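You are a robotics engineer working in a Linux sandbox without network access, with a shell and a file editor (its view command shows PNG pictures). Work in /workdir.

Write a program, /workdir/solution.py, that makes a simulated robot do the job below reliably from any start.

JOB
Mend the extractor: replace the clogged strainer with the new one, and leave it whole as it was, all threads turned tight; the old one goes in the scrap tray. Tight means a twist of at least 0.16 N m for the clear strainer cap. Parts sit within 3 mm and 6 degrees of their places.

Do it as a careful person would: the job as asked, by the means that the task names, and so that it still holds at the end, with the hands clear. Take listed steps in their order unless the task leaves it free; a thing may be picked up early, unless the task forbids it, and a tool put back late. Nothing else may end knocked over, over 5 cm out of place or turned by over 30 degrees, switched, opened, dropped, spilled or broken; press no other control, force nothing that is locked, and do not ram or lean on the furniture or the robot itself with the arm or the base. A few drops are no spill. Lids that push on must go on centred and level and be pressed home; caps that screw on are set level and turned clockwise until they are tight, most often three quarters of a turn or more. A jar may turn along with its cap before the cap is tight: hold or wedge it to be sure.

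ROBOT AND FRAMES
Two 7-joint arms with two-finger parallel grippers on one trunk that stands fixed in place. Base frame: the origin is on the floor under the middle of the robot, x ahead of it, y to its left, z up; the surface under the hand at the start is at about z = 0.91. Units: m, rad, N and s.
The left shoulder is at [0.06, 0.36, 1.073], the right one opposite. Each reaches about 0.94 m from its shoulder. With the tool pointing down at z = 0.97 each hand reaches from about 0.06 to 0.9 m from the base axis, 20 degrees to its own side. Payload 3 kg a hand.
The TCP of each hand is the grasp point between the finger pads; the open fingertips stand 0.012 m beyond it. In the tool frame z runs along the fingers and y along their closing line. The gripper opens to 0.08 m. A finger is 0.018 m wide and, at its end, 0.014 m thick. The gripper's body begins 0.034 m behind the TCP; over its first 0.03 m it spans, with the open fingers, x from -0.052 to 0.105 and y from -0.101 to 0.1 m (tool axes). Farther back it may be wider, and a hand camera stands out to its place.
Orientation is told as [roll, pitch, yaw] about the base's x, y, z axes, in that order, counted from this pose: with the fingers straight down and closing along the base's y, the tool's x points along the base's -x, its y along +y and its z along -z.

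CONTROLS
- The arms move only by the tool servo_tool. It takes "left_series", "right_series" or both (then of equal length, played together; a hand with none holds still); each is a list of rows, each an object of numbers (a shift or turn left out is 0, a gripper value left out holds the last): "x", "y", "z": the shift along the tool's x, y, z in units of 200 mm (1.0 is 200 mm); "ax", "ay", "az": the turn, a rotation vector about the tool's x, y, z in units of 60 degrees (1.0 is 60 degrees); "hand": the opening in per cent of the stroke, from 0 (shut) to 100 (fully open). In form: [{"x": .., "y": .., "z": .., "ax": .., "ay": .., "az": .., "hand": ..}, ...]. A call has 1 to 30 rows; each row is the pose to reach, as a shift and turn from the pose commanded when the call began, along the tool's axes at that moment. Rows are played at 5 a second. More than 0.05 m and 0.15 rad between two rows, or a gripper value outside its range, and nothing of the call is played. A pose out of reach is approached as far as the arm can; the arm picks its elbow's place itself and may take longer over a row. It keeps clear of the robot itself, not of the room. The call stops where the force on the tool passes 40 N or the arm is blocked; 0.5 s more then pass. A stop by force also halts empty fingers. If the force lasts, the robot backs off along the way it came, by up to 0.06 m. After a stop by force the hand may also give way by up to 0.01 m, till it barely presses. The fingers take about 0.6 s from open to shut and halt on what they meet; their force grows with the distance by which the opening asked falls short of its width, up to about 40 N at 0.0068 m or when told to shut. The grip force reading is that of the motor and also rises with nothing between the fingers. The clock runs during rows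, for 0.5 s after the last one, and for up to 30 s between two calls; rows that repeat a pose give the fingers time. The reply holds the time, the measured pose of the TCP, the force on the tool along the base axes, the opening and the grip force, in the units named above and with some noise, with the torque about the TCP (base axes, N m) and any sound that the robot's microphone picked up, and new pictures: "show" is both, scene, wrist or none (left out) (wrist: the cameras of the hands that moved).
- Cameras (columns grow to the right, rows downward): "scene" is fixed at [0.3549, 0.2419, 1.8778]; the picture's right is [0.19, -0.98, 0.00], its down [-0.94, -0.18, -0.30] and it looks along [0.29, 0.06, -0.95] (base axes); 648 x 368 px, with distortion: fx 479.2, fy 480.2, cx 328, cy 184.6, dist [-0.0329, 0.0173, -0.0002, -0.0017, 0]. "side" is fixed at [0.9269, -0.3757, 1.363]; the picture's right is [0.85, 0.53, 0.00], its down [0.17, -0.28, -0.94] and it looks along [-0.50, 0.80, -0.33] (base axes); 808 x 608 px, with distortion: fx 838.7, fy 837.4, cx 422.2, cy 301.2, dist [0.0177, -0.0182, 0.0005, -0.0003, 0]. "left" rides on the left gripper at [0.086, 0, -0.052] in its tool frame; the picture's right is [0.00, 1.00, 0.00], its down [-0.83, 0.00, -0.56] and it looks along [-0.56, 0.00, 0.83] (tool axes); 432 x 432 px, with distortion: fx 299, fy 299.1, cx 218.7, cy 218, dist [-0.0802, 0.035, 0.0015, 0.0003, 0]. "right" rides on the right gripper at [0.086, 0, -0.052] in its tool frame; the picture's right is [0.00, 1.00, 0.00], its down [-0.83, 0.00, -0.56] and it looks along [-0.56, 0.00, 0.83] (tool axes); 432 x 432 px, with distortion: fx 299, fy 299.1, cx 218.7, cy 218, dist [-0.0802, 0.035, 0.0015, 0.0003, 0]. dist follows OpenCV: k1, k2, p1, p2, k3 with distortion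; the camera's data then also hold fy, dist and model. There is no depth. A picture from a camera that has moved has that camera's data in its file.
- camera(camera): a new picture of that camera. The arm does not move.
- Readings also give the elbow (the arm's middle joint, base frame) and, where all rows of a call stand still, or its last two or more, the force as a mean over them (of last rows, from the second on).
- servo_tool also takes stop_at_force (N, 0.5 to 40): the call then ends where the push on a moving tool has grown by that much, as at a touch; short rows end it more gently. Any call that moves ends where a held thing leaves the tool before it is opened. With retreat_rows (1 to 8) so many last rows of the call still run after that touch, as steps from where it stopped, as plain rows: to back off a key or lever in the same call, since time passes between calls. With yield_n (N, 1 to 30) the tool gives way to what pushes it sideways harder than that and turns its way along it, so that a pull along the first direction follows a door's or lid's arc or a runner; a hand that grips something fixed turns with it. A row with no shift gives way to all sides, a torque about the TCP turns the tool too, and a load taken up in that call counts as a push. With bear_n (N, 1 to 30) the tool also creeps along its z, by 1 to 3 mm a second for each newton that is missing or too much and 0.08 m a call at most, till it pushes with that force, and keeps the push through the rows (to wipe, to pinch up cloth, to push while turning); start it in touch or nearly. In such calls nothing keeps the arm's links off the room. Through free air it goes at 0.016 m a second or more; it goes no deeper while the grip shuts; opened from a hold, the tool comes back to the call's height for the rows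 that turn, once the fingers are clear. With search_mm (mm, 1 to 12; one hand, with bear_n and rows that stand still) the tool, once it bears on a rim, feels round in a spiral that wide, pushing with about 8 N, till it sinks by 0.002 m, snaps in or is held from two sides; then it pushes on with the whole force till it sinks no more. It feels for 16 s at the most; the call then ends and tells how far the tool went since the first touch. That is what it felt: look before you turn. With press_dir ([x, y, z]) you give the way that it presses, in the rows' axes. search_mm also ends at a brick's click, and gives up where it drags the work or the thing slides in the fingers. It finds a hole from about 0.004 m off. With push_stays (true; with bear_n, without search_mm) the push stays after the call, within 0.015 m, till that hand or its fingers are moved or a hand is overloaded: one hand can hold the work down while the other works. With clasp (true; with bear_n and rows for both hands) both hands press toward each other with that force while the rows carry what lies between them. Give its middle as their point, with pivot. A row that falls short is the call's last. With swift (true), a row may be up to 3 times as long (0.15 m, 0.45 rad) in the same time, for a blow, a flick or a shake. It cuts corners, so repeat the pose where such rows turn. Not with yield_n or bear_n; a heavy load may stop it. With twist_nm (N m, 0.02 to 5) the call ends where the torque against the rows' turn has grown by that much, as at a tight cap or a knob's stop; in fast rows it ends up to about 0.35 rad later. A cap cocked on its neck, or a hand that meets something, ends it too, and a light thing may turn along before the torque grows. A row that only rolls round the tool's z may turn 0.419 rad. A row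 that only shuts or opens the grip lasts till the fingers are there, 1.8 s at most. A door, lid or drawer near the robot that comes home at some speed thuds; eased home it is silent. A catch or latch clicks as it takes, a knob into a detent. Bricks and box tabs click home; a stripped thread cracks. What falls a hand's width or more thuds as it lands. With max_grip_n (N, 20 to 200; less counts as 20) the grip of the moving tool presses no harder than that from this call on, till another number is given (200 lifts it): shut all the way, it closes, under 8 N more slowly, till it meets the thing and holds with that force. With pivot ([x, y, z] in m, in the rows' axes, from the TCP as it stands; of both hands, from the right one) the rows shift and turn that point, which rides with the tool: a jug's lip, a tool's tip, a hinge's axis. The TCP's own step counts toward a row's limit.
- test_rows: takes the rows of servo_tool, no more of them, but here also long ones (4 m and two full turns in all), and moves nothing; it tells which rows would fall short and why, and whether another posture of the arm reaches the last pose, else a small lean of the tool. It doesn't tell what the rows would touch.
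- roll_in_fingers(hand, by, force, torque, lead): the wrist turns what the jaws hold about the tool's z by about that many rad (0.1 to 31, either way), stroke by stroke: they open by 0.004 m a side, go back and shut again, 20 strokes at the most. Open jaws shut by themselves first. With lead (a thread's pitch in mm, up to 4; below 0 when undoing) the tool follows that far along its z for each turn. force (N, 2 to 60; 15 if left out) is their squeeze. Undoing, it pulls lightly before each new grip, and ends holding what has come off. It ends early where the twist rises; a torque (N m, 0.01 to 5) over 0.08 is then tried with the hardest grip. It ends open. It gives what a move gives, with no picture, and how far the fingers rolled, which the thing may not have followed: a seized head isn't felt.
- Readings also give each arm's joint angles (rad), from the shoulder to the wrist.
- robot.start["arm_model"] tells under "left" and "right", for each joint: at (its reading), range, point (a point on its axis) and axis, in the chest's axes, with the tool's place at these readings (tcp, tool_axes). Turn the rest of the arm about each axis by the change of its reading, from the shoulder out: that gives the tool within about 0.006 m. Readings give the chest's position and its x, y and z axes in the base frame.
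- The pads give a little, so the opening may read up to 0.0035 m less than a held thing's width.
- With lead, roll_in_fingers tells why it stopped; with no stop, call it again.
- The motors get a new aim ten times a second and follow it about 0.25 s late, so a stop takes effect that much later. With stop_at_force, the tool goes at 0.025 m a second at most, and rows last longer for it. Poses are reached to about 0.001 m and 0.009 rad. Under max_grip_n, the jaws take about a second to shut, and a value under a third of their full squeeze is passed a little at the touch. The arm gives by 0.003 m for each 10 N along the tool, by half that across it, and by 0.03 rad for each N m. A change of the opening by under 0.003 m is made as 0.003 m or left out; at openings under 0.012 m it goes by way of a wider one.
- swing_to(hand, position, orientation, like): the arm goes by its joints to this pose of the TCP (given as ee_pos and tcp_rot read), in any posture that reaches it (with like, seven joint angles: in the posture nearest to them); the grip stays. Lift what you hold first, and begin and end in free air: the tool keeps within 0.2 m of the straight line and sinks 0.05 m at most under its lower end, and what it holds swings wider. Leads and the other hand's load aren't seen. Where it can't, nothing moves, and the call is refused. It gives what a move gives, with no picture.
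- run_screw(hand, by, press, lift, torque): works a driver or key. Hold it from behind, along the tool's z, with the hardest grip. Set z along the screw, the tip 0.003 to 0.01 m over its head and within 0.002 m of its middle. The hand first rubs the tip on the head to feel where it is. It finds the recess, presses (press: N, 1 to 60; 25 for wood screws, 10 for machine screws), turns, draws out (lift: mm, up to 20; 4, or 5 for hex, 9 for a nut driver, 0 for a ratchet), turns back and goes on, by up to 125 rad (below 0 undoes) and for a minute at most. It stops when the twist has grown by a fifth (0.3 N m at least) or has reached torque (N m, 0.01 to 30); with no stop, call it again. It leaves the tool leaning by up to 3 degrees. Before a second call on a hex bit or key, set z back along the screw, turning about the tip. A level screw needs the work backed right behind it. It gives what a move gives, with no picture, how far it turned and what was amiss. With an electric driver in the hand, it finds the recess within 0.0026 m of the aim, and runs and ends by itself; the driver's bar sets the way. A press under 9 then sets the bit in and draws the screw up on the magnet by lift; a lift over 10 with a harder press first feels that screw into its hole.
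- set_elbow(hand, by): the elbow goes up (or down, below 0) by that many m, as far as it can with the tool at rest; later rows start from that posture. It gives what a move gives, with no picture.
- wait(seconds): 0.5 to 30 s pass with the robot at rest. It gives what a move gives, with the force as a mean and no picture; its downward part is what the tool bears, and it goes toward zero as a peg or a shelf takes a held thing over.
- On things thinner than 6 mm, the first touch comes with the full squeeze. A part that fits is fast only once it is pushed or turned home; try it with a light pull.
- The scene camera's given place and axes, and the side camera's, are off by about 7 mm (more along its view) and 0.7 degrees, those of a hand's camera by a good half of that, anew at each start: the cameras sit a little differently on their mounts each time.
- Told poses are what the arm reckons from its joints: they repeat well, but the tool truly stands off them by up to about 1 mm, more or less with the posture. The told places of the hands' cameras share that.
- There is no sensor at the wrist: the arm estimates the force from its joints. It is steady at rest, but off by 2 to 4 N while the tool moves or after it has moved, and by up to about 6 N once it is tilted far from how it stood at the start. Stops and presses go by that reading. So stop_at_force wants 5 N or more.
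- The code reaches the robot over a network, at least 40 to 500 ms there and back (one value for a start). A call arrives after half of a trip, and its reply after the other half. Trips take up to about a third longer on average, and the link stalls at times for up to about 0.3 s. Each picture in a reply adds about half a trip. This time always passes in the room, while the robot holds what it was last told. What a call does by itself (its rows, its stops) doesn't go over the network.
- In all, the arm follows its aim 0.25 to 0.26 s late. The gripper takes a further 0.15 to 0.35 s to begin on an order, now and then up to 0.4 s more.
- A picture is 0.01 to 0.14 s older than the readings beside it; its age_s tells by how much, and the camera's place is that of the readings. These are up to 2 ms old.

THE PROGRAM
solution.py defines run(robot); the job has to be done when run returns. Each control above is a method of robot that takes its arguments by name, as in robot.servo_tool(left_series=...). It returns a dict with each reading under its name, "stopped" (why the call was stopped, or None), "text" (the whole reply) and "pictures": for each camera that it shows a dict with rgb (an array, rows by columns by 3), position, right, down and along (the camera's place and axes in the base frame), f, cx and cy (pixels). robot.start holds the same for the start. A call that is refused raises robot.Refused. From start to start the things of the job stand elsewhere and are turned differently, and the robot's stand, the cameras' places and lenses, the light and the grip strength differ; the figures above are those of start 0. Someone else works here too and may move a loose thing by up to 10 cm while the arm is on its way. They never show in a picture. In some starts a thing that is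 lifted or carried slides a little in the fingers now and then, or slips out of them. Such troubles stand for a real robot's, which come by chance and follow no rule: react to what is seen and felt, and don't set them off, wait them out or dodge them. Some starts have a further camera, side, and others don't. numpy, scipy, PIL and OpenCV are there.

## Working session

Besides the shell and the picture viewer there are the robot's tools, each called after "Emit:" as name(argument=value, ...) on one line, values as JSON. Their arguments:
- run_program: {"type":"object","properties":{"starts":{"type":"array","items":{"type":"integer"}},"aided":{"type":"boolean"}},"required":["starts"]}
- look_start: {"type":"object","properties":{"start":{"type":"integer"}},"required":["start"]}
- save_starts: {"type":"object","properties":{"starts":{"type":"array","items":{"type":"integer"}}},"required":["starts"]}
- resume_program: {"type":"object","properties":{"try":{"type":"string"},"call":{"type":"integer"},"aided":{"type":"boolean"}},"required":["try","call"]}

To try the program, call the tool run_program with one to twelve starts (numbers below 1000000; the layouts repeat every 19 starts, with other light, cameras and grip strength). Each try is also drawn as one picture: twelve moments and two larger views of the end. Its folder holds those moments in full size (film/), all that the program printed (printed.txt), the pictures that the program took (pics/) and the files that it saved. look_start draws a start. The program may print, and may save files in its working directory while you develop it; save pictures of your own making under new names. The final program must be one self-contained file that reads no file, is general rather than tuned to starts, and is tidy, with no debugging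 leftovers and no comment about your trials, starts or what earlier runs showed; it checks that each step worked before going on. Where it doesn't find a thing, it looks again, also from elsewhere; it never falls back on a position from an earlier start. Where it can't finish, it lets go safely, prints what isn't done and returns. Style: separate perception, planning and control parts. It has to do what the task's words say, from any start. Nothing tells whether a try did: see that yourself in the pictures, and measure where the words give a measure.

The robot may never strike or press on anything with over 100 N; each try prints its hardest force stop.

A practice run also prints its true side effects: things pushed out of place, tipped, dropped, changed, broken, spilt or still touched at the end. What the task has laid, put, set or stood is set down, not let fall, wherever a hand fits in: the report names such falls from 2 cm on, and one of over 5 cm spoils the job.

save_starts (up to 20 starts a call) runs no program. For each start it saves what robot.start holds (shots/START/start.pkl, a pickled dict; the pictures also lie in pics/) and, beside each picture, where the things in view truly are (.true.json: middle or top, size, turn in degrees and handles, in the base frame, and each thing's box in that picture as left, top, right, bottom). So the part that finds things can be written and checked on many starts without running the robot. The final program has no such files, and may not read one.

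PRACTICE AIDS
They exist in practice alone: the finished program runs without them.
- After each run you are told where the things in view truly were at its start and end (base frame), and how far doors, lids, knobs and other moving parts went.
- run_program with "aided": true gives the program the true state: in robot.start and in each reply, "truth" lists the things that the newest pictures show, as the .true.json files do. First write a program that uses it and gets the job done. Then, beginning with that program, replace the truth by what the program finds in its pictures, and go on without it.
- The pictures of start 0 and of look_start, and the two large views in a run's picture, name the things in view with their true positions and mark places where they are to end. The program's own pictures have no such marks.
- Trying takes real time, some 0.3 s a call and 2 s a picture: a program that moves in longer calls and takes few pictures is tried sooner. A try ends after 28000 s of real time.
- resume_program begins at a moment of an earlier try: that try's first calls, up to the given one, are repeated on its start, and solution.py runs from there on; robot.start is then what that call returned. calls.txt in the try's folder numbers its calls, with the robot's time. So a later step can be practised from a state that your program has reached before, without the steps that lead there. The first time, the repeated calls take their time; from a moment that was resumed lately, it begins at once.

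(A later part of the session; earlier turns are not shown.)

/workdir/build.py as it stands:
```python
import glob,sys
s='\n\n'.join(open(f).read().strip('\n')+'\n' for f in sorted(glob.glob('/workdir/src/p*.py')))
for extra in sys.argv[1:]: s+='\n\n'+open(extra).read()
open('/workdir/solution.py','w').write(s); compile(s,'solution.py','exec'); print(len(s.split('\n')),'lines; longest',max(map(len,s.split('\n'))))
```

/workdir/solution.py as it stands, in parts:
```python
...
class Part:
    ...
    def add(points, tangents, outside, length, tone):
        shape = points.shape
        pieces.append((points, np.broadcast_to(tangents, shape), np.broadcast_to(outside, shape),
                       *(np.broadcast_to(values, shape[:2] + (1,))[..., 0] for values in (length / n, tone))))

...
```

```bash
cd /workdir; cut -c1-200 runs/071_start667/log.txt | grep -v "first_reached  -> None" | head -90
```

```text
 397.9 find_extractor  -> Footprint(xy=array([0.631 , 0.3899]), yaw=np.float64(1.5730000000000002))  (0s)
 397.9 find_tray  -> Footprint(xy=array([0.6424, 0.2545]), yaw=np.float64(1.5730000000000002))  (0s)
 411.0 search_part new strainer -> [2: S(0.80 [0.5225 0.3425 0.9232] tilt 90 az -86) S(0.74 [0.5225 0.3424 0.9233] tilt 90 az 94)]  (9s)
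 411.0 first_reached  -> P([0.522 0.283 0.943] y1.30 p0.00) | P([0.4962 0.3816 1.0377] y0.30 p0.00) w 0.0800 F [-0.9  0.3  1.1] Tz 0.08  (4s)
 424.9 fit_near cap -> S(0.71 [0.5215 0.2833 0.9342] tilt 0 az -167)  (0s)
 426.7 fit_near cap -> S(0.73 [0.5214 0.2834 0.9344] tilt 0 az -125)  (0s)
 434.9 fit_near cap -> S(0.76 [0.5215 0.2836 0.9345] tilt 0 az -93)  (0s)
 437.8 grip cap -> None | P([0.5214 0.2844 0.9431] y1.29 p0.00) w 0.0498 F [-0.3 -1.5  1. ] Tz 0.06 hold 0.0009 0.0087 0.004 foot -0.0003 (2s)
 441.5 lift  -> None | P([0.521  0.2849 0.9767] y1.29 p0.01) w 0.0498 F [ 0.2 -0.5 -1.9] Tz -0.08 hold 0.0009 0.0087 0.004 foot 0.0333 (3s)
 441.5 free_spots cap -> [8: [0.5182 0.2439] [0.5062 0.4839]]  (0s)
 441.5 set_down_poses cap -> [44: P([0.6511 0.1199 0.9434] y0.00 p0.00) P([0.651  0.1204 0.9434] y0.60 p0.00)]  (0s)
 441.5 first_reached  -> P([0.6511 0.1199 0.9434] y0.00 p0.00) | P([0.521  0.2849 0.9767] y1.29 p0.01) w 0.0498 F [ 0.2 -0.5 -1.9] Tz -0.08 hold 0.0009 0.0087 0.004 foot 0.0333 (0s)
 452.5 fit_held cap -> S(0.80 [0.6509 0.1206 0.968 ] tilt 1 az -70)  (1s)
 452.5 check_hold  -> view | P([0.6517 0.1195 0.9768] y0.01 p0.01) w 0.0498 F [-0.7  1.  -0.1] Tz -0.06 hold 0.0009 0.0087 0.004 foot 0.0334 (1s)
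 459.7   stop stopped in row 20 (left hand): the force on the tool changed by as much as was asked; the commanded pose now lies on the row's line, as far along as the tool got [] P([0.6511 0.1202 0.94
 459.7 lower  -> -0.0002 | P([0.6511 0.1202 0.9432] y-0.00 p0.00) w 0.0498 F [-0.4  0.7  0.9] Tz 0.11 hold 0.0009 0.0087 0.004 foot -0.0002 (16s)
 461.3 fit_near cap -> S(0.77 [0.6502 0.1214 0.9342] tilt 0 az -131)  (0s)
 462.8 release  -> None | P([0.6509 0.1198 0.9985] y-0.00 p0.01) w 0.0737 F [-0.3  0.2  0.8] Tz 0.06  (2s)
 462.8 fit_near cap -> S(0.81 [0.6499 0.1211 0.934 ] tilt 0 az -109)  (0s)
 465.1 recover  -> None | P([0.651  0.1198 0.9982] y-0.00 p0.01) w 0.0737 F [-0.2  0.3  0.6] Tz 0.05  (1s)
 465.1 first_reached  -> P([0.5236 0.3255 0.9272] y-1.51 p0.50) | P([0.651  0.1198 0.9982] y-0.00 p0.01) w 0.0737 F [-0.2  0.3  0.6] Tz 0.05  (0s)
 470.1 fit_near new strainer -> S(0.80 [0.5227 0.343  0.9232] tilt 90 az -86)  (0s)
 472.1 fit_near new strainer -> S(0.80 [0.5228 0.3429 0.9226] tilt 90 az -86)  (0s)
 478.4 fit_near new strainer -> S(0.79 [0.5229 0.3428 0.9225] tilt 90 az -86)  (0s)
 481.4 grip new strainer -> None | P([0.5245 0.3261 0.9263] y-1.50 p0.50) w 0.0260 F [-1.8 -0.7  0.2] Tz 0.03 hold 0.0129 0.0114 -1.066 foot -0.0151 (3s)
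 485.1 lift  -> None | P([0.5243 0.3259 0.9603] y-1.50 p0.50) w 0.0217 F [-0.8  0.  -1.7] Tz 0.05 hold 0.0129 0.0114 -1.066 foot 0.0189 (3s)
 485.1 free_spots new strainer -> [8: [0.5222 0.2839] [0.5182 0.2319]]  (0s)
 485.1 set_down_poses new strainer -> [9: P([0.5123 0.2703 0.9269] y-2.20 p0.51) P([0.5077 0.2752 0.9269] y-2.60 p0.51)]  (10s)
 485.1 first_reached  -> P([0.5123 0.2703 0.9269] y-2.20 p0.51) | P([0.5243 0.3259 0.9603] y-1.50 p0.50) w 0.0217 F [-0.8  0.  -1.7] Tz 0.05 hold 0.0129 0.0114 -1.066 foot 0.0189 (6s)
 498.5 fit_held new strainer -> S(0.35 [0.5204 0.2825 0.9476] tilt 89 az -126)  (1s)
 498.5 check_hold  -> view | P([0.5119 0.2705 0.9608] y-2.20 p0.50) w 0.0217 F [0.8 0.  1.2] Tz 0.12 hold 0.0064 0.0187 -1.047 foot 0.0099 (1s)
 504.8   stop stopped in row 15 (left hand): the force on the tool changed by as much as was asked; the commanded pose now lies on the row's line, as far along as the tool got [] P([0.5134 0.2718 0.94
 506.0   stop stopped in row 3 (left hand): the force on the tool changed by as much as was asked; the commanded pose now lies on the row's line, as far along as the tool got [] P([0.5134 0.2717 0.944
 506.0 lower  -> 0.0087 | P([0.5134 0.2717 0.9449] y-2.20 p0.52) w 0.0213 F [-1.4  1.2  3.9] Tz 0.03 hold 0.0064 0.0187 -1.047 foot -0.0058 (10s)
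 508.8 release  -> None | P([0.5132 0.2717 1.0002] y-2.20 p0.52) w 0.0452 F [0.2 0.5 0.9] Tz 0.03  (1s)
 508.8 fit_near new strainer -> S(0.80 [0.5177 0.2774 0.9225] tilt 90 az -125)  (0s)
 511.1 recover  -> None | P([0.5129 0.2716 0.9998] y-2.20 p0.52) w 0.0452 F [0.1 0.4 1.1] Tz 0.04  (1s)
 517.4 find_extractor  -> Footprint(xy=array([0.6295, 0.3893]), yaw=np.float64(1.6))  (0s)
 517.4 find_tray  -> Footprint(xy=array([0.6424, 0.2544]), yaw=np.float64(1.5730000000000002))  (0s)
 532.5 search_part new strainer -> [2: S(0.83 [0.5171 0.2769 0.9229] tilt 90 az -125) S(0.78 [0.5172 0.2771 0.9229] tilt 91 az 54)]  (10s)
 532.5 first_reached  -> P([0.5072 0.2631 0.9268] y0.95 p-0.40) | P([0.4897 0.2049 1.0113] y1.20 p-0.50) w 0.0800 F [-0.5 -0.1 -0.7] Tz 0.09  (4s)
 544.0   unwind [-0.65 -0.61  1.02  2.28  0.01  1.16  1.48] -> [-0.31 -0.4   0.75  2.28 -0.25  1.19  1.7 ] P([0.4898 0.205  1.1293] y1.20 p-0.50) None
 545.4   unwind [-0.31 -0.4   0.75  2.28 -0.25  1.19  1.7 ] -> [ 0.05 -0.32  0.44  2.27 -0.39  1.23  1.81] P([0.4899 0.2047 1.1294] y1.20 p-0.50) None
 549.5 fit_near new strainer -> S(0.87 [0.5171 0.2768 0.9233] tilt 90 az -125)  (0s)
 551.4 fit_near new strainer -> S(0.79 [0.5176 0.2781 0.9231] tilt 90 az -125)  (0s)
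 559.5 fit_near new strainer -> S(0.76 [0.5181 0.2786 0.9233] tilt 90 az -125)  (0s)
 562.7 grip new strainer -> None | P([0.5077 0.265  0.9271] y0.95 p-0.40) w 0.0258 F [-0.2 -0.8  1.3] Tz 0.13 hold -0.0136 0.0101 1.172 foot -0.0146 (3s)
 566.4 lift  -> None | P([0.5072 0.2643 0.9613] y0.95 p-0.40) w 0.0258 F [-0.4  0.7 -1.7] Tz -0.01 hold -0.0136 0.0101 1.172 foot 0.0196 (4s)
 566.4 free_spots new strainer -> [8: [0.5222 0.2839] [0.5182 0.2319]]  (0s)
 566.4 set_down_poses new strainer -> [28: P([0.5198 0.2806 0.9541] y-2.20 p1.17) P([0.5189 0.2815 0.9541] y-2.50 p1.17)]  (10s)
 566.4 first_reached  -> P([0.5198 0.2806 0.9541] y-2.20 p1.17) | P([0.5072 0.2643 0.9613] y0.95 p-0.40) w 0.0258 F [-0.4  0.7 -1.7] Tz -0.01 hold -0.0136 0.0101 1.172 foot 0.0196 (8s)
 585.1 fit_held new strainer -> S(0.69 [0.5221 0.2838 0.9725] tilt 0 az -49)  (1s)
 585.1 check_hold  -> view | P([0.5193 0.2801 0.9889] y-2.20 p1.17) w 0.0258 F [ 0.3 -2.  -0.5] Tz 0.17 hold -0.0136 0.0101 1.172 foot 0.0348 (1s)
 592.6   stop stopped in row 21 (left hand): the force on the tool changed by as much as was asked; the commanded pose now lies on the row's line, as far along as the tool got [] P([0.5202 0.2805 0.95
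 592.6 lower  -> -0.0011 | P([0.5202 0.2805 0.953 ] y-2.19 p1.18) w 0.0258 F [ 0.8 -0.4  1. ] Tz 0.19 hold -0.0136 0.0101 1.172 foot -0.0011 (16s)
 594.6 fit_near new strainer -> S(0.90 [0.523  0.2853 0.9371] tilt 0 az -54)  (0s)
 596.0 release  -> None | P([0.5202 0.2814 1.0076] y-2.19 p1.17) w 0.0500 F [-0.4  0.4 -0.3] Tz 0.10  (3s)
 596.0 fit_near new strainer -> S(0.90 [0.523  0.2856 0.9377] tilt 0 az -89)  (0s)
 598.3 recover  -> None | P([0.5202 0.2813 1.0074] y-2.19 p1.18) w 0.0500 F [-0.5  0.4 -0.5] Tz 0.09  (1s)
 604.6 find_extractor  -> Footprint(xy=array([0.631 , 0.3909]), yaw=np.float64(1.5730000000000002))  (0s)
 604.6 find_tray  -> Footprint(xy=array([0.6426, 0.2544]), yaw=np.float64(1.5730000000000002))  (0s)
 606.1   unwind [ 0.13 -0.26  0.06  1.91  0.06  1.69  0.2 ] -> [-0.26 -0.28  0.4   1.9   0.13  1.7   0.12] P([0.4831 0.2611 1.2307] y0.00 p0.20) None
 623.1 search_part new strainer -> [2: S(0.76 [0.523  0.2852 0.9377] tilt 0 az -124) S(0.67 [0.523  0.2853 0.9378] tilt 180 az -152)]  (9s)
 623.1 first_reached  -> P([0.523  0.2852 0.9547] y0.20 p0.00) | P([0.4952 0.2136 1.0107] y1.20 p-0.50) w 0.0800 F [-0.2  1.  -0.2] Tz 0.18  (5s)
 634.5   unwind [-0.48 -0.47  0.87  2.28 -0.16  1.16  1.6 ] -> [-0.07 -0.33  0.52  2.27 -0.36  1.21  1.76] P([0.4949 0.2134 1.1296] y1.20 p-0.50) None
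 640.0 fit_near new strainer -> S(0.84 [0.5227 0.2851 0.9376] tilt 0 az -140)  (0s)
 642.0 fit_near new strainer -> S(0.83 [0.5234 0.2853 0.9373] tilt 0 az -146)  (0s)
 650.1 fit_near new strainer -> S(0.85 [0.5242 0.2854 0.9372] tilt 1 az 0)  (0s)
 653.2 grip new strainer -> None | P([0.5234 0.285  0.9542] y0.20 p0.00) w 0.0266 F [1.3 0.1 0.9] Tz 0.04 hold -0.0001 0.0169 0.003 foot -0.0004 (2s)
 656.8 lift  -> None | P([0.5221 0.2849 0.9877] y0.20 p0.00) w 0.0266 F [0.7 0.8 0. ] Tz -0.02 hold -0.0001 0.0169 0.003 foot 0.0331 (3s)
 666.7 fit_held new strainer -> S(0.72 [0.6319 0.3939 1.0724] tilt 1 az 15)  (1s)
 666.7 check_hold  -> view | P([0.631  0.3928 1.0899] y0.20 p0.00) w 0.0266 F [-0.7 -0.5 -0.4] Tz 0.04 hold -0.0001 0.0169 0.003 foot 0.1353 (1s)
 666.7 fit_near flange -> S(0.87 [0.631  0.3919 0.9881] tilt 0 az -4)  (0s)
 669.6 fit_held new strainer -> S(0.73 [0.6313 0.3924 1.0464] tilt 2 az 16)  (1s)
 669.6 check_hold  -> view | P([0.6302 0.3914 1.064 ] y0.20 p0.00) w 0.0264 F [-0.3  1.4  1.5] Tz 0.09 hold -0.0001 0.0169 0.003 foot 0.1094 (1s)
 677.1   stop stopped in row 21 (left hand): the force on the tool changed by as much as was asked; the commanded pose now lies on the row's line, as far along as the tool got [] P([0.6307 0.392  1.02
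 677.1 lower  -> -0.0003 | P([0.6307 0.392  1.0293] y0.20 p0.00) w 0.0264 F [0.9 0.2 1.8] Tz 0.19 hold -0.0001 0.0169 0.003 foot 0.0747 (8s)
 680.1 release  -> None | P([0.6304 0.3919 1.0841] y0.20 p0.00) w 0.0505 F [ 1.2 -0.2  0.9] Tz 0.03  (2s)
 680.1 fit_near new strainer -> S(0.68 [0.6297 0.3928 1.0127] tilt 0 az -170)  (0s)
 680.1 first_reached  -> P([0.6499 0.1211 0.942 ] y0.70 p0.00) | P([0.6304 0.3919 1.0841] y0.20 p0.00) w 0.0505 F [ 1.2 -0.2  0.9] Tz 0.03  (0s)
 684.6 fit_near cap -> S(0.83 [0.6498 0.1212 0.9342] tilt 0 az 168)  (0s)
 686.4 fit_near cap -> S(0.77 [0.6498 0.1208 0.9344] tilt 0 az 154)  (0s)
 694.8 fit_near cap -> S(0.76 [0.65   0.1211 0.9346] tilt 0 az 156)  (0s)
 698.5 grip cap -> None | P([0.6499 0.1205 0.9435] y0.70 p-0.01) w 0.0494 F [0.3 0.4 2.9] Tz 0.00 hold -0.0001 0.0091 -0.007 foot -0.0003 (3s)
 702.2 lift  -> None | P([0.6501 0.1204 0.9776] y0.70 p-0.01) w 0.0494 F [ 1.  -0.3 -0.7] Tz -0.06 hold -0.0001 0.0091 -0.007 foot 0.0338 (3s)
 718.3 fit_held cap -> S(0.59 [0.6315 0.392  1.088 ] tilt 1 az -97)  (1s)
 718.3 check_hold  -> view | P([0.6313 0.3906 1.0968] y1.50 p-0.01) w 0.0492 F [ 0.6 -0.2  1.7] Tz 0.12 hold -0.0001 0.0091 -0.007 foot 0.1530 (1s)
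 718.3 fit_near flange -> S(0.72 [0.6304 0.3926 0.9877] tilt 0 az 100)  (0s)
 722.0 fit_held cap -> S(0.62 [0.6311 0.3932 1.0618] tilt 0 az 150)  (1s)
 722.0 check_hold  -> view | P([0.6309 0.3922 1.071 ] y1.50 p-0.00) w 0.0492 F [0.6 0.4 0.8] Tz 0.08 hold -0.0001 0.0091 -0.007 foot 0.1272 (1s)
```

View /workdir/runs/071_start667/film.png

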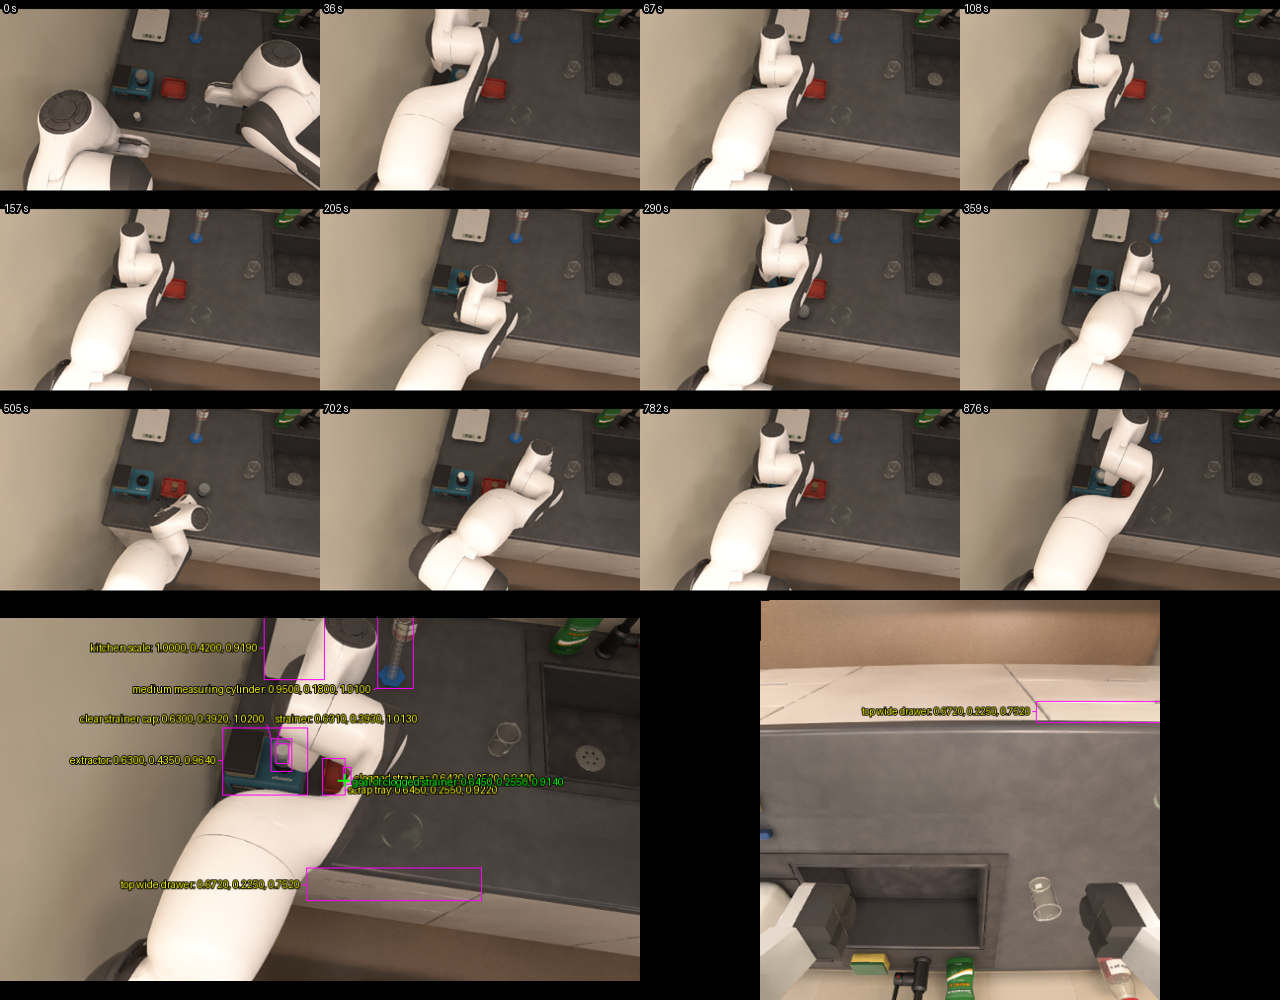

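```bash
cd /workdir; python3 build.py; cp solution.py dev/sol_072.py; python3 -m pyflakes solution.py 2>&1 | head; python3 - <<'E'
import ast,re,collections
s=open('/workdir/solution.py').read()
t=ast.parse(s)
names=set()
for n in ast.walk(t):
    if isinstance(n,(ast.FunctionDef,ast.ClassDef)): names.add(n.name)
for n in t.body:
    if isinstance(n,ast.Assign):
        for x in ast.walk(n.targets[0]):
            if isinstance(x,ast.Name): names.add(x.id)
    if isinstance(n,(ast.Import,ast.ImportFrom)):
        for a in n.names: names.add(a.asname or a.name)
w=collections.Counter(re.findall(r'\w+',s))
print('used once:',[n for n in names if w[n]<2])
print([l for l in s.split('\n') if re.search(r'open\(|pickle|truth|TODO|debug|start \d|trial|\brun \d',l)])
E
cat src/p1_view.py src/p3_scene.py src/p5_calibrate.py
```

```text
1879 lines; longest 119
python3.13: No module named pyflakes
used once: []
[]
# ---------------------------------------------------------------------------------------------------------
# Perception
# ---------------------------------------------------------------------------------------------------------

class View:
    """A picture with its camera model. `mount_error` corrects the told place of the camera."""

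    def __init__(self, picture, mount_error=None):
        self.rgb = np.ascontiguousarray(picture["rgb"])
        self.usable = np.pad(np.ones(np.array(self.rgb.shape[:2]) - 4, np.uint8), 2)
        self.cache = {}
        self.focal = np.array([picture["f"], picture.get("fy", picture["f"])])
        self.middle = np.array([picture["cx"], picture["cy"]])
        self.dist = np.array(picture.get("dist", np.zeros(5)), float)
        axes = np.array([picture["right"], picture["down"], picture["along"]]).T
        self.told_axes = Rotation.from_matrix(axes).as_matrix()
        self.told_position = np.array(picture["position"], float)
        self.correct(np.zeros(6) if mount_error is None else mount_error)

    def correct(self, mount_error):
        self.position = self.told_position + self.told_axes @ mount_error[:3]
        self.axes = self.told_axes @ Rotation.from_rotvec(mount_error[3:]).as_matrix()

    def project(self, points):
        """Pixels of points; those behind the camera land far outside the picture."""
        local = (points - self.position) @ self.axes
        depth = np.maximum(local[..., 2], 1e-3)
        x, y = np.clip(local[..., 0] / depth, -2, 2), np.clip(local[..., 1] / depth, -2, 2)
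        x = np.where(local[..., 2] > 1e-3, x, 2)
        k1, k2, p1, p2, k3 = self.dist
        r2 = x * x + y * y
        radial = 1 + r2 * (k1 + r2 * (k2 + r2 * k3))
        u = x * radial + 2 * p1 * x * y + p2 * (r2 + 2 * x * x)
        v = y * radial + p1 * (r2 + 2 * y * y) + 2 * p2 * x * y
        return np.stack([u, v], -1) * self.focal + self.middle

    def rays(self, pixels):
        matrix = np.array([[self.focal[0], 0, self.middle[0]], [0, self.focal[1], self.middle[1]], [0, 0, 1]])
        flat = cv2.undistortPoints(np.array(pixels, float).reshape(-1, 1, 2), matrix, self.dist)[:, 0]
        return unit(np.c_[flat, np.ones(len(flat))] @ self.axes.T)

    def on_level(self, pixels, height):
        """Where the pixels' rays meet the level plane at that height."""
        rays = self.rays(pixels)
        return self.position + rays * ((height - self.position[2]) / np.minimum(rays[:, 2], -1e-3))[:, None]

    def hide(self, corners):
        """Leaves out of account what lies behind the convex body with these corners."""
        cv2.fillConvexPoly(self.usable, cv2.convexHull(self.project(corners).round().astype(np.int32)), 0)

    def shows(self, pixels):
        rows, columns = self.usable.shape
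        whole = (pixels + 0.5).astype(int)
        return self.usable[whole[..., 1].clip(0, rows - 1), whole[..., 0].clip(0, columns - 1)] > 0


def hand_view(picture, mount_error, pose, opening):
    """A hand camera's view without the fingers and the shade next to their pads."""
    view = View(picture, mount_error)
    corners = np.vstack([lattice([-0.010, 0.010], [-0.003, 0.017], [-0.009, 0.014]),
                         lattice([-0.013, 0.013], [0.010, 0.040], [-0.034])]) + [0, opening / 2, 0]
    for side in (1, -1):
        view.hide(pose.to_base(corners * [1, side, 1]))
    return view


def sample(image, pixels):
    """Bilinear values of an image at an array of pixels."""
    flat = pixels.reshape(-1, 2).astype(np.float32)
    padded = np.zeros((-(-len(flat) // 1024) * 1024, 2), np.float32)
    padded[:len(flat)] = flat
    values = cv2.remap(image, padded.reshape(-1, 1024, 2), None, cv2.INTER_LINEAR, borderMode=cv2.BORDER_REPLICATE)
    return values.reshape(len(padded), -1)[:len(flat)].reshape(pixels.shape[:-1] + image.shape[2:])
MIN_EXTRACTOR_SCORE = 0.5
MIN_TRAY_SCORE = 0.6


def channels(view):
    return cv2.split(cv2.GaussianBlur(view.rgb.astype(np.float32), (0, 0), 1.0))


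def without_cast(view):
    """The channels balanced on what fills most of the picture, which is grey."""
    colours = np.array(channels(view)) + 3
    cast = np.median((colours / colours[1])[:, ::4, ::4], axis=(1, 2))
    return colours / cast.clip(0.84, 1.17)[:, None, None]


def teal_mask(view):
    red, green, blue = without_cast(view)
    return ((green + blue > 2.6 * red + 10) & (blue > 0.85 * green) & (blue < 1.55 * green)).astype(np.float32)


def red_mask(view):
    red, green, blue = channels(view)
    return ((red > 1.75 * green + 5) & (red > 1.75 * blue + 5)).astype(np.float32)


def rectangle_border(half, step):
    along, across = span(half[0], step), span(half[1], step)
    return np.vstack([lattice(along, [-half[1], half[1]]), lattice([-half[0], half[0]], across)])


def extractor_pattern():
    """Groups of points that are teal (+) or not (-); of a point at several heights one must be not."""
    deck = lattice(np.arange(-0.036, 0.041, 0.0126), span(0.054, 0.012))
    deck = deck[np.linalg.norm(deck, axis=1) > 0.031]
    flange = 0.021 * heading(np.arange(0, 6.2, 0.4))[:, :2]
    lid = lattice(span(0.028, 0.028), span(0.042, 0.021)) + [TANK_MIDDLE, 0]
    around = rectangle_border(BODY_HALF + 0.006, 0.015) + [BODY_MIDDLE, 0]
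    beside_tank = lattice(TANK_MIDDLE + span(0.03, 0.01), [-0.058, 0.058])
    return ((1.0, deck, [DECK]), (0.4, beside_tank, [DECK - 0.006]), (-0.35, flange, [DECK + 0.008]),
            (-0.3, lid, [TANK_TOP]), (-0.6, around, [0.005, DECK]))


def tray_pattern():
    rim = np.vstack([rectangle_border(TRAY_HALF - 0.005, 0.012), lattice(span(0.03, 0.03), span(0.025, 0.025))])
    return (1.0, rim, [TRAY_RIM]), (-1.0, rectangle_border(TRAY_HALF + 0.004, 0.012), [0.0, TRAY_RIM])


def match_pattern(view, mask, pattern, poses, counter):
    """Scores rows of x, y, yaw by how well the pattern's points agree with the mask."""
    score = np.zeros(len(poses))
    c, s = np.cos(poses[:, 2:]), np.sin(poses[:, 2:])
    for weight, points, heights in pattern:
        xy = np.stack([poses[:, :1] + c * points[:, 0] - s * points[:, 1],
                       poses[:, 1:2] + s * points[:, 0] + c * points[:, 1]], -1)
        values = []
        for height in heights:
            pixels = view.project(at_height(xy, counter + height))
            values.append(np.where(view.shows(pixels), sample(mask, pixels), 0.5))
        score += weight * np.min(values, 0).mean(1)
    return score


def find_footprint(view, mask, pattern, counter, height, turn):
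    """The best match of a pattern near the mask's biggest patches: (score, Footprint or None)."""
    _, _, stats, middles = cv2.connectedComponentsWithStats(
        cv2.morphologyEx(mask.astype(np.uint8), cv2.MORPH_CLOSE, np.ones((7, 7))))
    mask = cv2.GaussianBlur(mask, (0, 0), 1.5)
    best = (0.0, None)
    for label in 1 + np.argsort(-stats[1:, cv2.CC_STAT_AREA])[:3]:
        middle = view.on_level(middles[label], counter + height)[0]
        area = stats[label, cv2.CC_STAT_AREA] * (np.linalg.norm(middle - view.position) / view.focal[0]) ** 2
        if not 0.0015 < area < 0.06 or middle[0] < 0.1 or np.linalg.norm(middle[:2]) > 1.3:
            continue
        poses = lattice(span(0.08, 0.01), span(0.08, 0.01), np.arange(0, turn, 0.2)) + [*middle[:2], 0]
        for step in (0.004, 0.0015, None):
            scores = match_pattern(view, mask, pattern, poses, counter)
            pose = poses[scores.argmax()]
            if step:
                poses = pose + lattice(span(3 * step, step), span(3 * step, step), span(54 * step, 18 * step))
        if scores.max() > best[0]:
            best = (scores.max(), Footprint(pose[:2], pose[2]))
    return best


def find_extractor(view, counter):
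    """The extractor's footprint, or None. One view may mistake the side on which the tank stands."""
    score, found = find_footprint(view, teal_mask(view), extractor_pattern(), counter, 0.055, 2 * np.pi)
    return found if score > MIN_EXTRACTOR_SCORE else None


def turn_extractor(views, neck, counter):
    """The footprint round a known neck that agrees best with all the views."""
    poses = lattice(neck[:1], neck[1:], np.arange(0, 2 * np.pi, 0.01))
    scores = sum(match_pattern(view, cv2.GaussianBlur(teal_mask(view), (0, 0), 3), extractor_pattern(), poses, counter)
                 for view in views)
    return Footprint(neck, poses[scores.argmax(), 2])


def find_tray(view, counter):
    score, found = find_footprint(view, red_mask(view), tray_pattern(), counter, 0.015, np.pi)
    return found if score > MIN_TRAY_SCORE else None


def counter_mask(view):
    """The biggest smooth grey patch in the picture."""
    gx, gy = gradients(view, 2.0)
    red, green, blue = (np.log(channel + 5) for channel in channels(view))
    grey = (np.abs(red - green - 0.05) < 0.2) & (np.abs(green - blue - 0.04) < 0.2)
    smooth = (grey & ((gx * gx + gy * gy).sum(-1) < 0.085 ** 2)).astype(np.uint8)
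    count, labels, stats, _ = cv2.connectedComponentsWithStats(cv2.erode(smooth, np.ones((5, 5))), connectivity=4)
    if count < 2:
        return smooth
    patch = labels == 1 + stats[1:, cv2.CC_STAT_AREA].argmax()
    return cv2.dilate(patch.astype(np.uint8), np.ones((5, 5)))


def bare_counter(views, around, counter):
    """Points of the counter that the overviews show bare, and the bare radius round each."""
    step = 0.004
    offsets = span(0.45, step)
    points = at_height(lattice(offsets, offsets) + around, counter)
    bare = np.zeros(len(points), bool)
    for view in views:
        pixels = view.project(points)
        bare |= view.shows(pixels) & (sample(counter_mask(view).astype(np.float32), pixels) > 0.5)
    specks, _ = ndimage.label(~bare.reshape(len(offsets), -1))
    bare = (np.bincount(specks.ravel()) < 8)[specks] | (specks == 0)
    room = ndimage.distance_transform_edt(bare).ravel() * step
    return points[room > 0, :2], room[room > 0]
def deck_features(view, around, level):
    """SIFT features of the picture as laid flat on a level: pixels, descriptors and directions."""
    step, half = 0.0006, 0.2
    offsets = span(half, step)
    pixels = view.project(at_height(np.stack(np.meshgrid(offsets, offsets), -1) + around, level))
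    keys, descriptors = cv2.SIFT_create(contrastThreshold=0.015).detectAndCompute(
        cv2.cvtColor(sample(view.rgb, pixels), cv2.COLOR_RGB2GRAY),
        cv2.erode(view.shows(pixels).astype(np.uint8), np.ones((15, 15))))
    small = [i for i, key in enumerate(keys) if key.size < 14]
    if len(small) < 2:
        return None
    xy = around + offsets[0] + (np.array([keys[i].pt for i in small]) - 0.25) * step
    return view.project(at_height(xy, level)), descriptors[small], np.array([keys[i].angle for i in small])


def matched_rays(views, around, level):
    """Rows of two view numbers and the two rays, in camera axes, to one and the same feature."""
    features = {i: found for i, view in enumerate(views) if (found := deck_features(view, around, level))}
    rays = {i: views[i].rays(found[0]) @ views[i].axes for i, found in features.items()}
    rows = []
    for i, j in combinations(features, 2):
        for best, second in cv2.BFMatcher().knnMatch(features[i][1], features[j][1], k=2):
            turn = (features[i][2][best.queryIdx] - features[j][2][best.trainIdx] + 180) % 360 - 180
            if best.distance < 0.75 * second.distance and abs(turn) < 20:
                rows.append([i, j, *rays[i][best.queryIdx], *rays[j][best.trainIdx]])
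    return np.unique(np.reshape(rows, (-1, 8)), axis=0)


def ray_gaps(views, matches):
    """By how many pixels each pair of matched rays miss each other."""
    first, second = matches[:, 0].astype(int), matches[:, 1].astype(int)
    axes, positions = np.array([view.axes for view in views]), np.array([view.position for view in views])
    a = np.einsum("nij,nj->ni", axes[first], matches[:, 2:5])
    b = np.einsum("nij,nj->ni", axes[second], matches[:, 5:8])
    baseline, normal = positions[second] - positions[first], np.cross(a, b)
    squared = (normal * normal).sum(1) + 1e-12
    ranges = [(np.cross(baseline, ray) * normal).sum(1) / squared for ray in (a, b)]
    return (baseline * normal).sum(1) / np.sqrt(squared) / (np.hypot(*ranges) + 1e-6) * views[0].focal[0]


def calibrate_mount(views, around, counter):
    """The hand camera's mounting error and the closed cap's place, from views all round the cap.

    Matched rays have to meet, and the cap's outline, whose size is known, has to fit in every view."""
    matches = matched_rays(views, around, counter + DECK)
    sigmas = np.repeat([0.004, 0.008], 3)

    def mount_misfit(x):
        for view in views:
            view.correct(x * sigmas)
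        return np.r_[ray_gaps(views, matches), 0.3 * x]

    def whole_misfit(x):
        return np.r_[mount_misfit(x[:6]), edge_gaps(views, edges, CLOSED, centre + 0.003 * x[6:], UP)]

    x = np.zeros(9)
    for scale in (4, 1, 0.4):
        x[:6] = least_squares(mount_misfit, x[:6], loss="cauchy", f_scale=scale).x
    mount_misfit(x[:6])
    guess = Placement(at_height(around, counter + DECK + CLOSED.height / 2), UP)
    centre = fit_near(views, CLOSED, guess, reach=0.028, rise=0.006).placement.centre
    for reach in (5, 3, 2):
        edges = [measure_edges(view, CLOSED, centre + 0.003 * x[6:], UP, reach) for view in views]
        x = least_squares(whole_misfit, x, loss="cauchy", f_scale=0.5).x
        mount_misfit(x[:6])
    return x[:6] * sigmas, sighting_at(views, CLOSED, centre + 0.003 * x[6:], UP)
```

Emit:
run_program(starts=[551,552,553,554,555,556,557,558,559,560])

```text
start 551: the program ran to its end; ended at 589 s after 281 calls; force stops 0; side effects: none; picture: runs/072_start551/film.png
truly, at the start (base frame, m): strainer middle [0.685, 0.184, 0.938], turned 168.0 degrees; clear strainer cap middle [0.68, 0.442, 1.02], turned -90.0 degrees; clogged strainer middle [0.68, 0.442, 1.013], turned -90.0 degrees; scrap top [0.607, 0.327, 0.914], turned 162.0 degrees; extractor middle [0.68, 0.485, 0.964], turned -90.0 degrees; scrap tray middle [0.607, 0.327, 0.922], turned 162.0 degrees
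truly, at the end (base frame, m): strainer middle [0.678, 0.441, 1.013], turned 168.0 degrees; clear strainer cap middle [0.678, 0.441, 1.02], turned -39.0 degrees; clogged strainer middle [0.606, 0.326, 0.942], turned -119.0 degrees; scrap top [0.607, 0.327, 0.914], turned 162.0 degrees; extractor middle [0.679, 0.484, 0.964], turned -91.0 degrees; scrap tray middle [0.607, 0.327, 0.922], turned 162.0 degrees; kitchen scale tare button middle [0.964, 0.415, 0.929], slid to -0.0 (shut 0.0, open 0.002); medium measuring cylinder middle [1.0, 0.23, 1.01], turned -90.0 degrees; top wide drawer middle [0.721, 0.275, 0.752], slid to 0.0 (shut 0.0, open 0.42); kitchen scale middle [1.05, 0.47, 0.919], turned -90.0 degrees
truly, parts that move: kitchen scale tare button slides from 0 (shut) to 2 (open) mm: -0 at the start, -0 to -0 on the way, -0 at the end; top wide drawer slides from 0 (shut) to 420 (open) mm: 0 at the start, 0 to 0 on the way, 0 at the end; middle wide drawer slides from 0 (shut) to 420 (open) mm: 0 at the start, 0 to 0 on the way, 0 at the end
The extractor is mended.

start 552: the program ran to its end; ended at 563 s after 278 calls; force stops 0; side effects: none; picture: runs/072_start552/film.png
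truly, at the start (base frame, m): strainer middle [0.549, 0.448, 0.938], turned 142.0 degrees; clear strainer cap middle [0.68, 0.392, 1.02], turned -90.0 degrees; clogged strainer middle [0.68, 0.392, 1.013], turned -90.0 degrees; scrap top [0.587, 0.177, 0.914], turned 14.0 degrees; scrap tray middle [0.587, 0.177, 0.922], turned 14.0 degrees
truly, at the end (base frame, m): strainer middle [0.68, 0.391, 1.013], turned 155.0 degrees; clear strainer cap middle [0.68, 0.391, 1.02], turned -121.0 degrees; clogged strainer middle [0.582, 0.176, 0.942], turned -131.0 degrees; scrap top [0.587, 0.177, 0.914], turned 14.0 degrees; extractor middle [0.68, 0.434, 0.964], turned -90.0 degrees; scrap tray middle [0.587, 0.177, 0.922], turned 14.0 degrees; kitchen scale tare button middle [0.964, 0.365, 0.929], slid to -0.0 (shut 0.0, open 0.002); medium measuring cylinder middle [1.0, 0.18, 1.01], turned -90.0 degrees; top wide drawer middle [0.721, 0.225, 0.752], slid to 0.0 (shut 0.0, open 0.42); kitchen scale middle [1.05, 0.42, 0.919], turned -90.0 degrees
truly, parts that move: kitchen scale tare button slides from 0 (shut) to 2 (open) mm: -0 at the start, -0 to -0 on the way, -0 at the end; top wide drawer slides from 0 (shut) to 420 (open) mm: 0 at the start, 0 to 0 on the way, 0 at the end; middle wide drawer slides from 0 (shut) to 420 (open) mm: 0 at the start, 0 to 0 on the way, 0 at the end
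The extractor is mended.

start 553: the program ran to its end; ended at 801 s after 398 calls; force stops 0; side effects: none; picture: runs/072_start553/film.png
truly, at the start (base frame, m): strainer middle [0.482, 0.391, 0.938], turned -5.0 degrees; clear strainer cap middle [0.63, 0.392, 1.02], turned -90.0 degrees; clogged strainer middle [0.63, 0.392, 1.013], turned -90.0 degrees; scrap top [0.645, 0.255, 0.914], turned -90.0 degrees; scrap tray middle [0.645, 0.255, 0.922], turned -90.0 degrees; dirty beaker middle [0.78, -0.09, 0.946], turned -30.0 degrees
truly, at the end (base frame, m): strainer middle [0.629, 0.392, 1.013], turned 0.0 degrees; clear strainer cap middle [0.63, 0.392, 1.02], turned -33.0 degrees; clogged strainer middle [0.645, 0.255, 0.942], turned -85.0 degrees; scrap top [0.645, 0.255, 0.914], turned -90.0 degrees; extractor middle [0.63, 0.435, 0.964], turned -90.0 degrees; scrap tray middle [0.645, 0.255, 0.922], turned -90.0 degrees; kitchen scale tare button middle [0.914, 0.365, 0.929], slid to -0.0 (shut 0.0, open 0.002); medium measuring cylinder middle [0.95, 0.18, 1.01], turned -90.0 degrees; top wide drawer middle [0.672, 0.225, 0.752], slid to 0.0 (shut 0.0, open 0.42); kitchen scale middle [1.0, 0.42, 0.919], turned -90.0 degrees
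truly, parts that move: kitchen scale tare button slides from 0 (shut) to 2 (open) mm: -0 at the start, -0 to -0 on the way, -0 at the end; top wide drawer slides from 0 (shut) to 420 (open) mm: 0 at the start, 0 to 0 on the way, 0 at the end; middle wide drawer slides from 0 (shut) to 420 (open) mm: 0 at the start, 0 to 0 on the way, 0 at the end
Setback: the arm stopped: stopped in row 2 (left hand): the held thing left the tool; the commanded pose is now the measured one.
Setback: the cap is not where it was.
Setback: the arm stopped: stopped in row 2 (left hand): the held thing left the tool; the commanded pose is now the measured one.
The extractor is mended.

start 554: the program ran to its end; ended at 740 s after 330 calls; force stops 0; side effects: none; picture: runs/072_start554/film.png
truly, at the start (base frame, m): strainer middle [0.701, 0.129, 0.938], turned -168.0 degrees; clear strainer cap middle [0.78, 0.392, 1.02], turned -90.0 degrees; clogged strainer middle [0.78, 0.392, 1.013], turned -90.0 degrees; scrap top [0.772, 0.262, 0.914], turned 141.0 degrees
truly, at the end (base frame, m): strainer middle [0.778, 0.391, 1.013], turned -169.0 degrees; clear strainer cap middle [0.779, 0.391, 1.02], turned -42.0 degrees; clogged strainer middle [0.771, 0.259, 0.942], turned -85.0 degrees; scrap top [0.772, 0.262, 0.914], turned 141.0 degrees; extractor middle [0.779, 0.434, 0.964], turned -91.0 degrees; scrap tray middle [0.772, 0.262, 0.922], turned 141.0 degrees; kitchen scale tare button middle [1.064, 0.365, 0.929], slid to -0.0 (shut 0.0, open 0.002); medium measuring cylinder middle [1.1, 0.18, 1.01], turned -90.0 degrees; top wide drawer middle [0.822, 0.225, 0.752], slid to 0.0 (shut 0.0, open 0.42); kitchen scale middle [1.15, 0.42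, 0.919], turned -90.0 degrees
truly, parts that move: kitchen scale tare button slides from 0 (shut) to 2 (open) mm: -0 at the start, -0 to -0 on the way, -0 at the end; top wide drawer slides from 0 (shut) to 420 (open) mm: 0 at the start, 0 to 0 on the way, 0 at the end; middle wide drawer slides from 0 (shut) to 420 (open) mm: 0 at the start, 0 to 0 on the way, 0 at the end
Setback: the cap has not found its thread.
Setback: the cap is not where it was.
Setback: something is in the way at the cap.
The extractor is mended.

start 555: the program ran to its end; ended at 552 s after 270 calls; force stops 0; side effects: none; picture: runs/072_start555/film.png
truly, at the start (base frame, m): strainer middle [0.584, 0.279, 0.938], turned 154.0 degrees; clear strainer cap middle [0.73, 0.392, 1.02], turned -90.0 degrees; clogged strainer middle [0.73, 0.392, 1.013], turned -90.0 degrees; scrap top [0.708, 0.274, 0.914], turned -88.0 degrees
truly, at the end (base frame, m): strainer middle [0.731, 0.39, 1.013], turned 90.0 degrees; clear strainer cap middle [0.73, 0.391, 1.02], turned -70.0 degrees; clogged strainer middle [0.706, 0.273, 0.942], turned -85.0 degrees; scrap top [0.708, 0.274, 0.914], turned -88.0 degrees; extractor middle [0.73, 0.434, 0.964], turned -90.0 degrees; scrap tray middle [0.708, 0.274, 0.922], turned -88.0 degrees; kitchen scale tare button middle [1.014, 0.365, 0.929], slid to -0.0 (shut 0.0, open 0.002); medium measuring cylinder middle [1.05, 0.18, 1.01], turned -90.0 degrees; top wide drawer middle [0.772, 0.225, 0.752], slid to 0.0 (shut 0.0, open 0.42); kitchen scale middle [1.1, 0.42, 0.919], turned -90.0 degrees
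truly, parts that move: kitchen scale tare button slides from 0 (shut) to 2 (open) mm: -0 at the start, -0 to -0 on the way, -0 at the end; top wide drawer slides from 0 (shut) to 420 (open) mm: 0 at the start, 0 to 0 on the way, 0 at the end; middle wide drawer slides from 0 (shut) to 420 (open) mm: 0 at the start, 0 to 0 on the way, 0 at the end
Setback: the cap is not where it was.
The extractor is mended.

start 556: the program ran to its end; ended at 474 s after 237 calls; force stops 0; side effects: none; picture: runs/072_start556/film.png
truly, at the start (base frame, m): strainer middle [0.602, 0.133, 0.938], turned -169.0 degrees; clear strainer cap middle [0.73, 0.392, 1.02], turned -90.0 degrees; clogged strainer middle [0.73, 0.392, 1.013], turned -90.0 degrees; scrap top [0.706, 0.223, 0.914], turned 16.0 degrees
truly, at the end (base frame, m): strainer middle [0.732, 0.391, 1.013], turned -169.0 degrees; clear strainer cap middle [0.731, 0.391, 1.02], turned -41.0 degrees; clogged strainer middle [0.705, 0.222, 0.942], turned 172.0 degrees; scrap top [0.706, 0.223, 0.914], turned 16.0 degrees; extractor middle [0.731, 0.434, 0.964], turned -90.0 degrees; scrap tray middle [0.706, 0.223, 0.922], turned 16.0 degrees; medium measuring cylinder middle [1.05, 0.18, 1.01], turned -90.0 degrees; top wide drawer middle [0.772, 0.225, 0.752], slid to 0.0 (shut 0.0, open 0.42); kitchen scale middle [1.1, 0.42, 0.919], turned -90.0 degrees
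truly, parts that move: kitchen scale tare button slides from 0 (shut) to 2 (open) mm: -0 at the start, -0 to -0 on the way, -0 at the end; top wide drawer slides from 0 (shut) to 420 (open) mm: 0 at the start, 0 to 0 on the way, 0 at the end; middle wide drawer slides from 0 (shut) to 420 (open) mm: 0 at the start, 0 to 0 on the way, 0 at the end
The extractor is mended.

start 557: the program ran to its end; ended at 507 s after 233 calls; force stops 0; side effects: none; picture: runs/072_start557/film.png
truly, at the start (base frame, m): strainer middle [0.568, 0.268, 0.938], turned 11.0 degrees; clear strainer cap middle [0.68, 0.442, 1.02], turned -90.0 degrees; clogged strainer middle [0.68, 0.442, 1.013], turned -90.0 degrees; scrap top [0.67, 0.286, 0.914], turned -141.0 degrees; scrap tray middle [0.67, 0.286, 0.922], turned -141.0 degrees
truly, at the end (base frame, m): strainer middle [0.68, 0.441, 1.013], turned 4.0 degrees; clear strainer cap middle [0.68, 0.442, 1.02], turned -16.0 degrees; clogged strainer middle [0.666, 0.283, 0.942], turned -143.0 degrees; scrap top [0.67, 0.286, 0.914], turned -141.0 degrees; extractor middle [0.68, 0.485, 0.964], turned -90.0 degrees; scrap tray middle [0.67, 0.286, 0.922], turned -141.0 degrees; kitchen scale tare button middle [0.964, 0.415, 0.929], slid to -0.0 (shut 0.0, open 0.002); medium measuring cylinder middle [1.0, 0.23, 1.01], turned -90.0 degrees; top wide drawer middle [0.721, 0.275, 0.752], slid to 0.0 (shut 0.0, open 0.42); kitchen scale middle [1.05, 0.47, 0.919], turned -90.0 degrees
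truly, parts that move: kitchen scale tare button slides from 0 (shut) to 2 (open) mm: -0 at the start, -0 to -0 on the way, -0 at the end; top wide drawer slides from 0 (shut) to 420 (open) mm: 0 at the start, 0 to 0 on the way, 0 at the end; middle wide drawer slides from 0 (shut) to 420 (open) mm: 0 at the start, 0 to 0 on the way, 0 at the end
The extractor is mended.

start 558: the program ran to its end; ended at 610 s after 258 calls; force stops 0; side effects: none; picture: runs/072_start558/film.png
truly, at the start (base frame, m): strainer middle [0.524, 0.306, 0.938], turned -30.0 degrees; clear strainer cap middle [0.63, 0.392, 1.02], turned -90.0 degrees; clogged strainer middle [0.63, 0.392, 1.013], turned -90.0 degrees; scrap top [0.645, 0.255, 0.914], turned -90.0 degrees; scrap tray middle [0.645, 0.255, 0.922], turned -90.0 degrees; extractor middle [0.63, 0.435, 0.964], turned -90.0 degrees; dirty beaker middle [0.78, -0.09, 0.946], turned -30.0 degrees
truly, at the end (base frame, m): strainer middle [0.627, 0.392, 1.013], turned -24.0 degrees; clear strainer cap middle [0.628, 0.391, 1.02], turned -42.0 degrees; clogged strainer middle [0.646, 0.254, 0.942], turned -86.0 degrees; scrap top [0.645, 0.255, 0.914], turned -90.0 degrees; extractor middle [0.629, 0.434, 0.964], turned -91.0 degrees; scrap tray middle [0.645, 0.255, 0.922], turned -90.0 degrees; medium measuring cylinder middle [0.95, 0.18, 1.01], turned -90.0 degrees; top wide drawer middle [0.672, 0.225, 0.752], slid to 0.0 (shut 0.0, open 0.42); kitchen scale middle [1.0, 0.42, 0.919], turned -90.0 degrees
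truly, parts that move: kitchen scale tare button slides from 0 (shut) to 2 (open) mm: -0 at the start, -0 to -0 on the way, -0 at the end; top wide drawer slides from 0 (shut) to 420 (open) mm: 0 at the start, 0 to 0 on the way, 0 at the end; middle wide drawer slides from 0 (shut) to 420 (open) mm: 0 at the start, 0 to 0 on the way, 0 at the end
Setback: the cap is not where it was.
The extractor is mended.

start 559: the program ran to its end; ended at 539 s after 265 calls; force stops 0; side effects: none; picture: runs/072_start559/film.png
truly, at the start (base frame, m): strainer middle [0.628, 0.35, 0.938], turned -93.0 degrees; clear strainer cap middle [0.73, 0.392, 1.02], turned -90.0 degrees; clogged strainer middle [0.73, 0.392, 1.013], turned -90.0 degrees; scrap top [0.669, 0.19, 0.914], turned -44.0 degrees; scrap tray middle [0.669, 0.19, 0.922], turned -44.0 degrees
truly, at the end (base frame, m): strainer middle [0.731, 0.392, 1.013], turned -89.0 degrees; clear strainer cap middle [0.73, 0.392, 1.02], turned -33.0 degrees; clogged strainer middle [0.666, 0.191, 0.942], turned -135.0 degrees; scrap top [0.669, 0.19, 0.914], turned -44.0 degrees; extractor middle [0.73, 0.435, 0.964], turned -90.0 degrees; scrap tray middle [0.669, 0.19, 0.922], turned -44.0 degrees; kitchen scale tare button middle [1.014, 0.365, 0.929], slid to -0.0 (shut 0.0, open 0.002); medium measuring cylinder middle [1.05, 0.18, 1.01], turned -90.0 degrees; top wide drawer middle [0.771, 0.225, 0.752], slid to 0.0 (shut 0.0, open 0.42); kitchen scale middle [1.1, 0.42, 0.919], turned -90.0 degrees
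truly, parts that move: kitchen scale tare button slides from 0 (shut) to 2 (open) mm: -0 at the start, -0 to -0 on the way, -0 at the end; top wide drawer slides from 0 (shut) to 420 (open) mm: 0 at the start, 0 to 0 on the way, 0 at the end; middle wide drawer slides from 0 (shut) to 420 (open) mm: 0 at the start, 0 to 0 on the way, 0 at the end
Setback: the arm stopped: stopped in row 2 (left hand): the held thing left the tool; the commanded pose is now the measured one.
The extractor is mended.

start 560: the program ran to its end; ended at 511 s after 233 calls; force stops 0; side effects: none; picture: runs/072_start560/film.png
truly, at the start (base frame, m): strainer middle [0.563, 0.304, 0.938], turned -124.0 degrees; clear strainer cap middle [0.68, 0.442, 1.02], turned -90.0 degrees; clogged strainer middle [0.68, 0.442, 1.013], turned -90.0 degrees; scrap top [0.661, 0.31, 0.914], turned -105.0 degrees; extractor middle [0.68, 0.485, 0.964], turned -90.0 degrees
truly, at the end (base frame, m): strainer middle [0.681, 0.44, 1.013], turned -124.0 degrees; clear strainer cap middle [0.68, 0.441, 1.02], turned -39.0 degrees; clogged strainer middle [0.66, 0.309, 0.942], turned -91.0 degrees; scrap top [0.661, 0.31, 0.914], turned -105.0 degrees; extractor middle [0.68, 0.484, 0.964], turned -90.0 degrees; scrap tray middle [0.661, 0.31, 0.922], turned -105.0 degrees; kitchen scale tare button middle [0.964, 0.415, 0.929], slid to -0.0 (shut 0.0, open 0.002); medium measuring cylinder middle [1.0, 0.23, 1.01], turned -90.0 degrees; top wide drawer middle [0.722, 0.275, 0.752], slid to 0.0 (shut 0.0, open 0.42); kitchen scale middle [1.05, 0.47, 0.919], turned -90.0 degrees
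truly, parts that move: kitchen scale tare button slides from 0 (shut) to 2 (open) mm: -0 at the start, -0 to -0 on the way, -0 at the end; top wide drawer slides from 0 (shut) to 420 (open) mm: 0 at the start, 0 to 0 on the way, 0 at the end; middle wide drawer slides from 0 (shut) to 420 (open) mm: 0 at the start, 0 to 0 on the way, 0 at the end
The extractor is mended.
```

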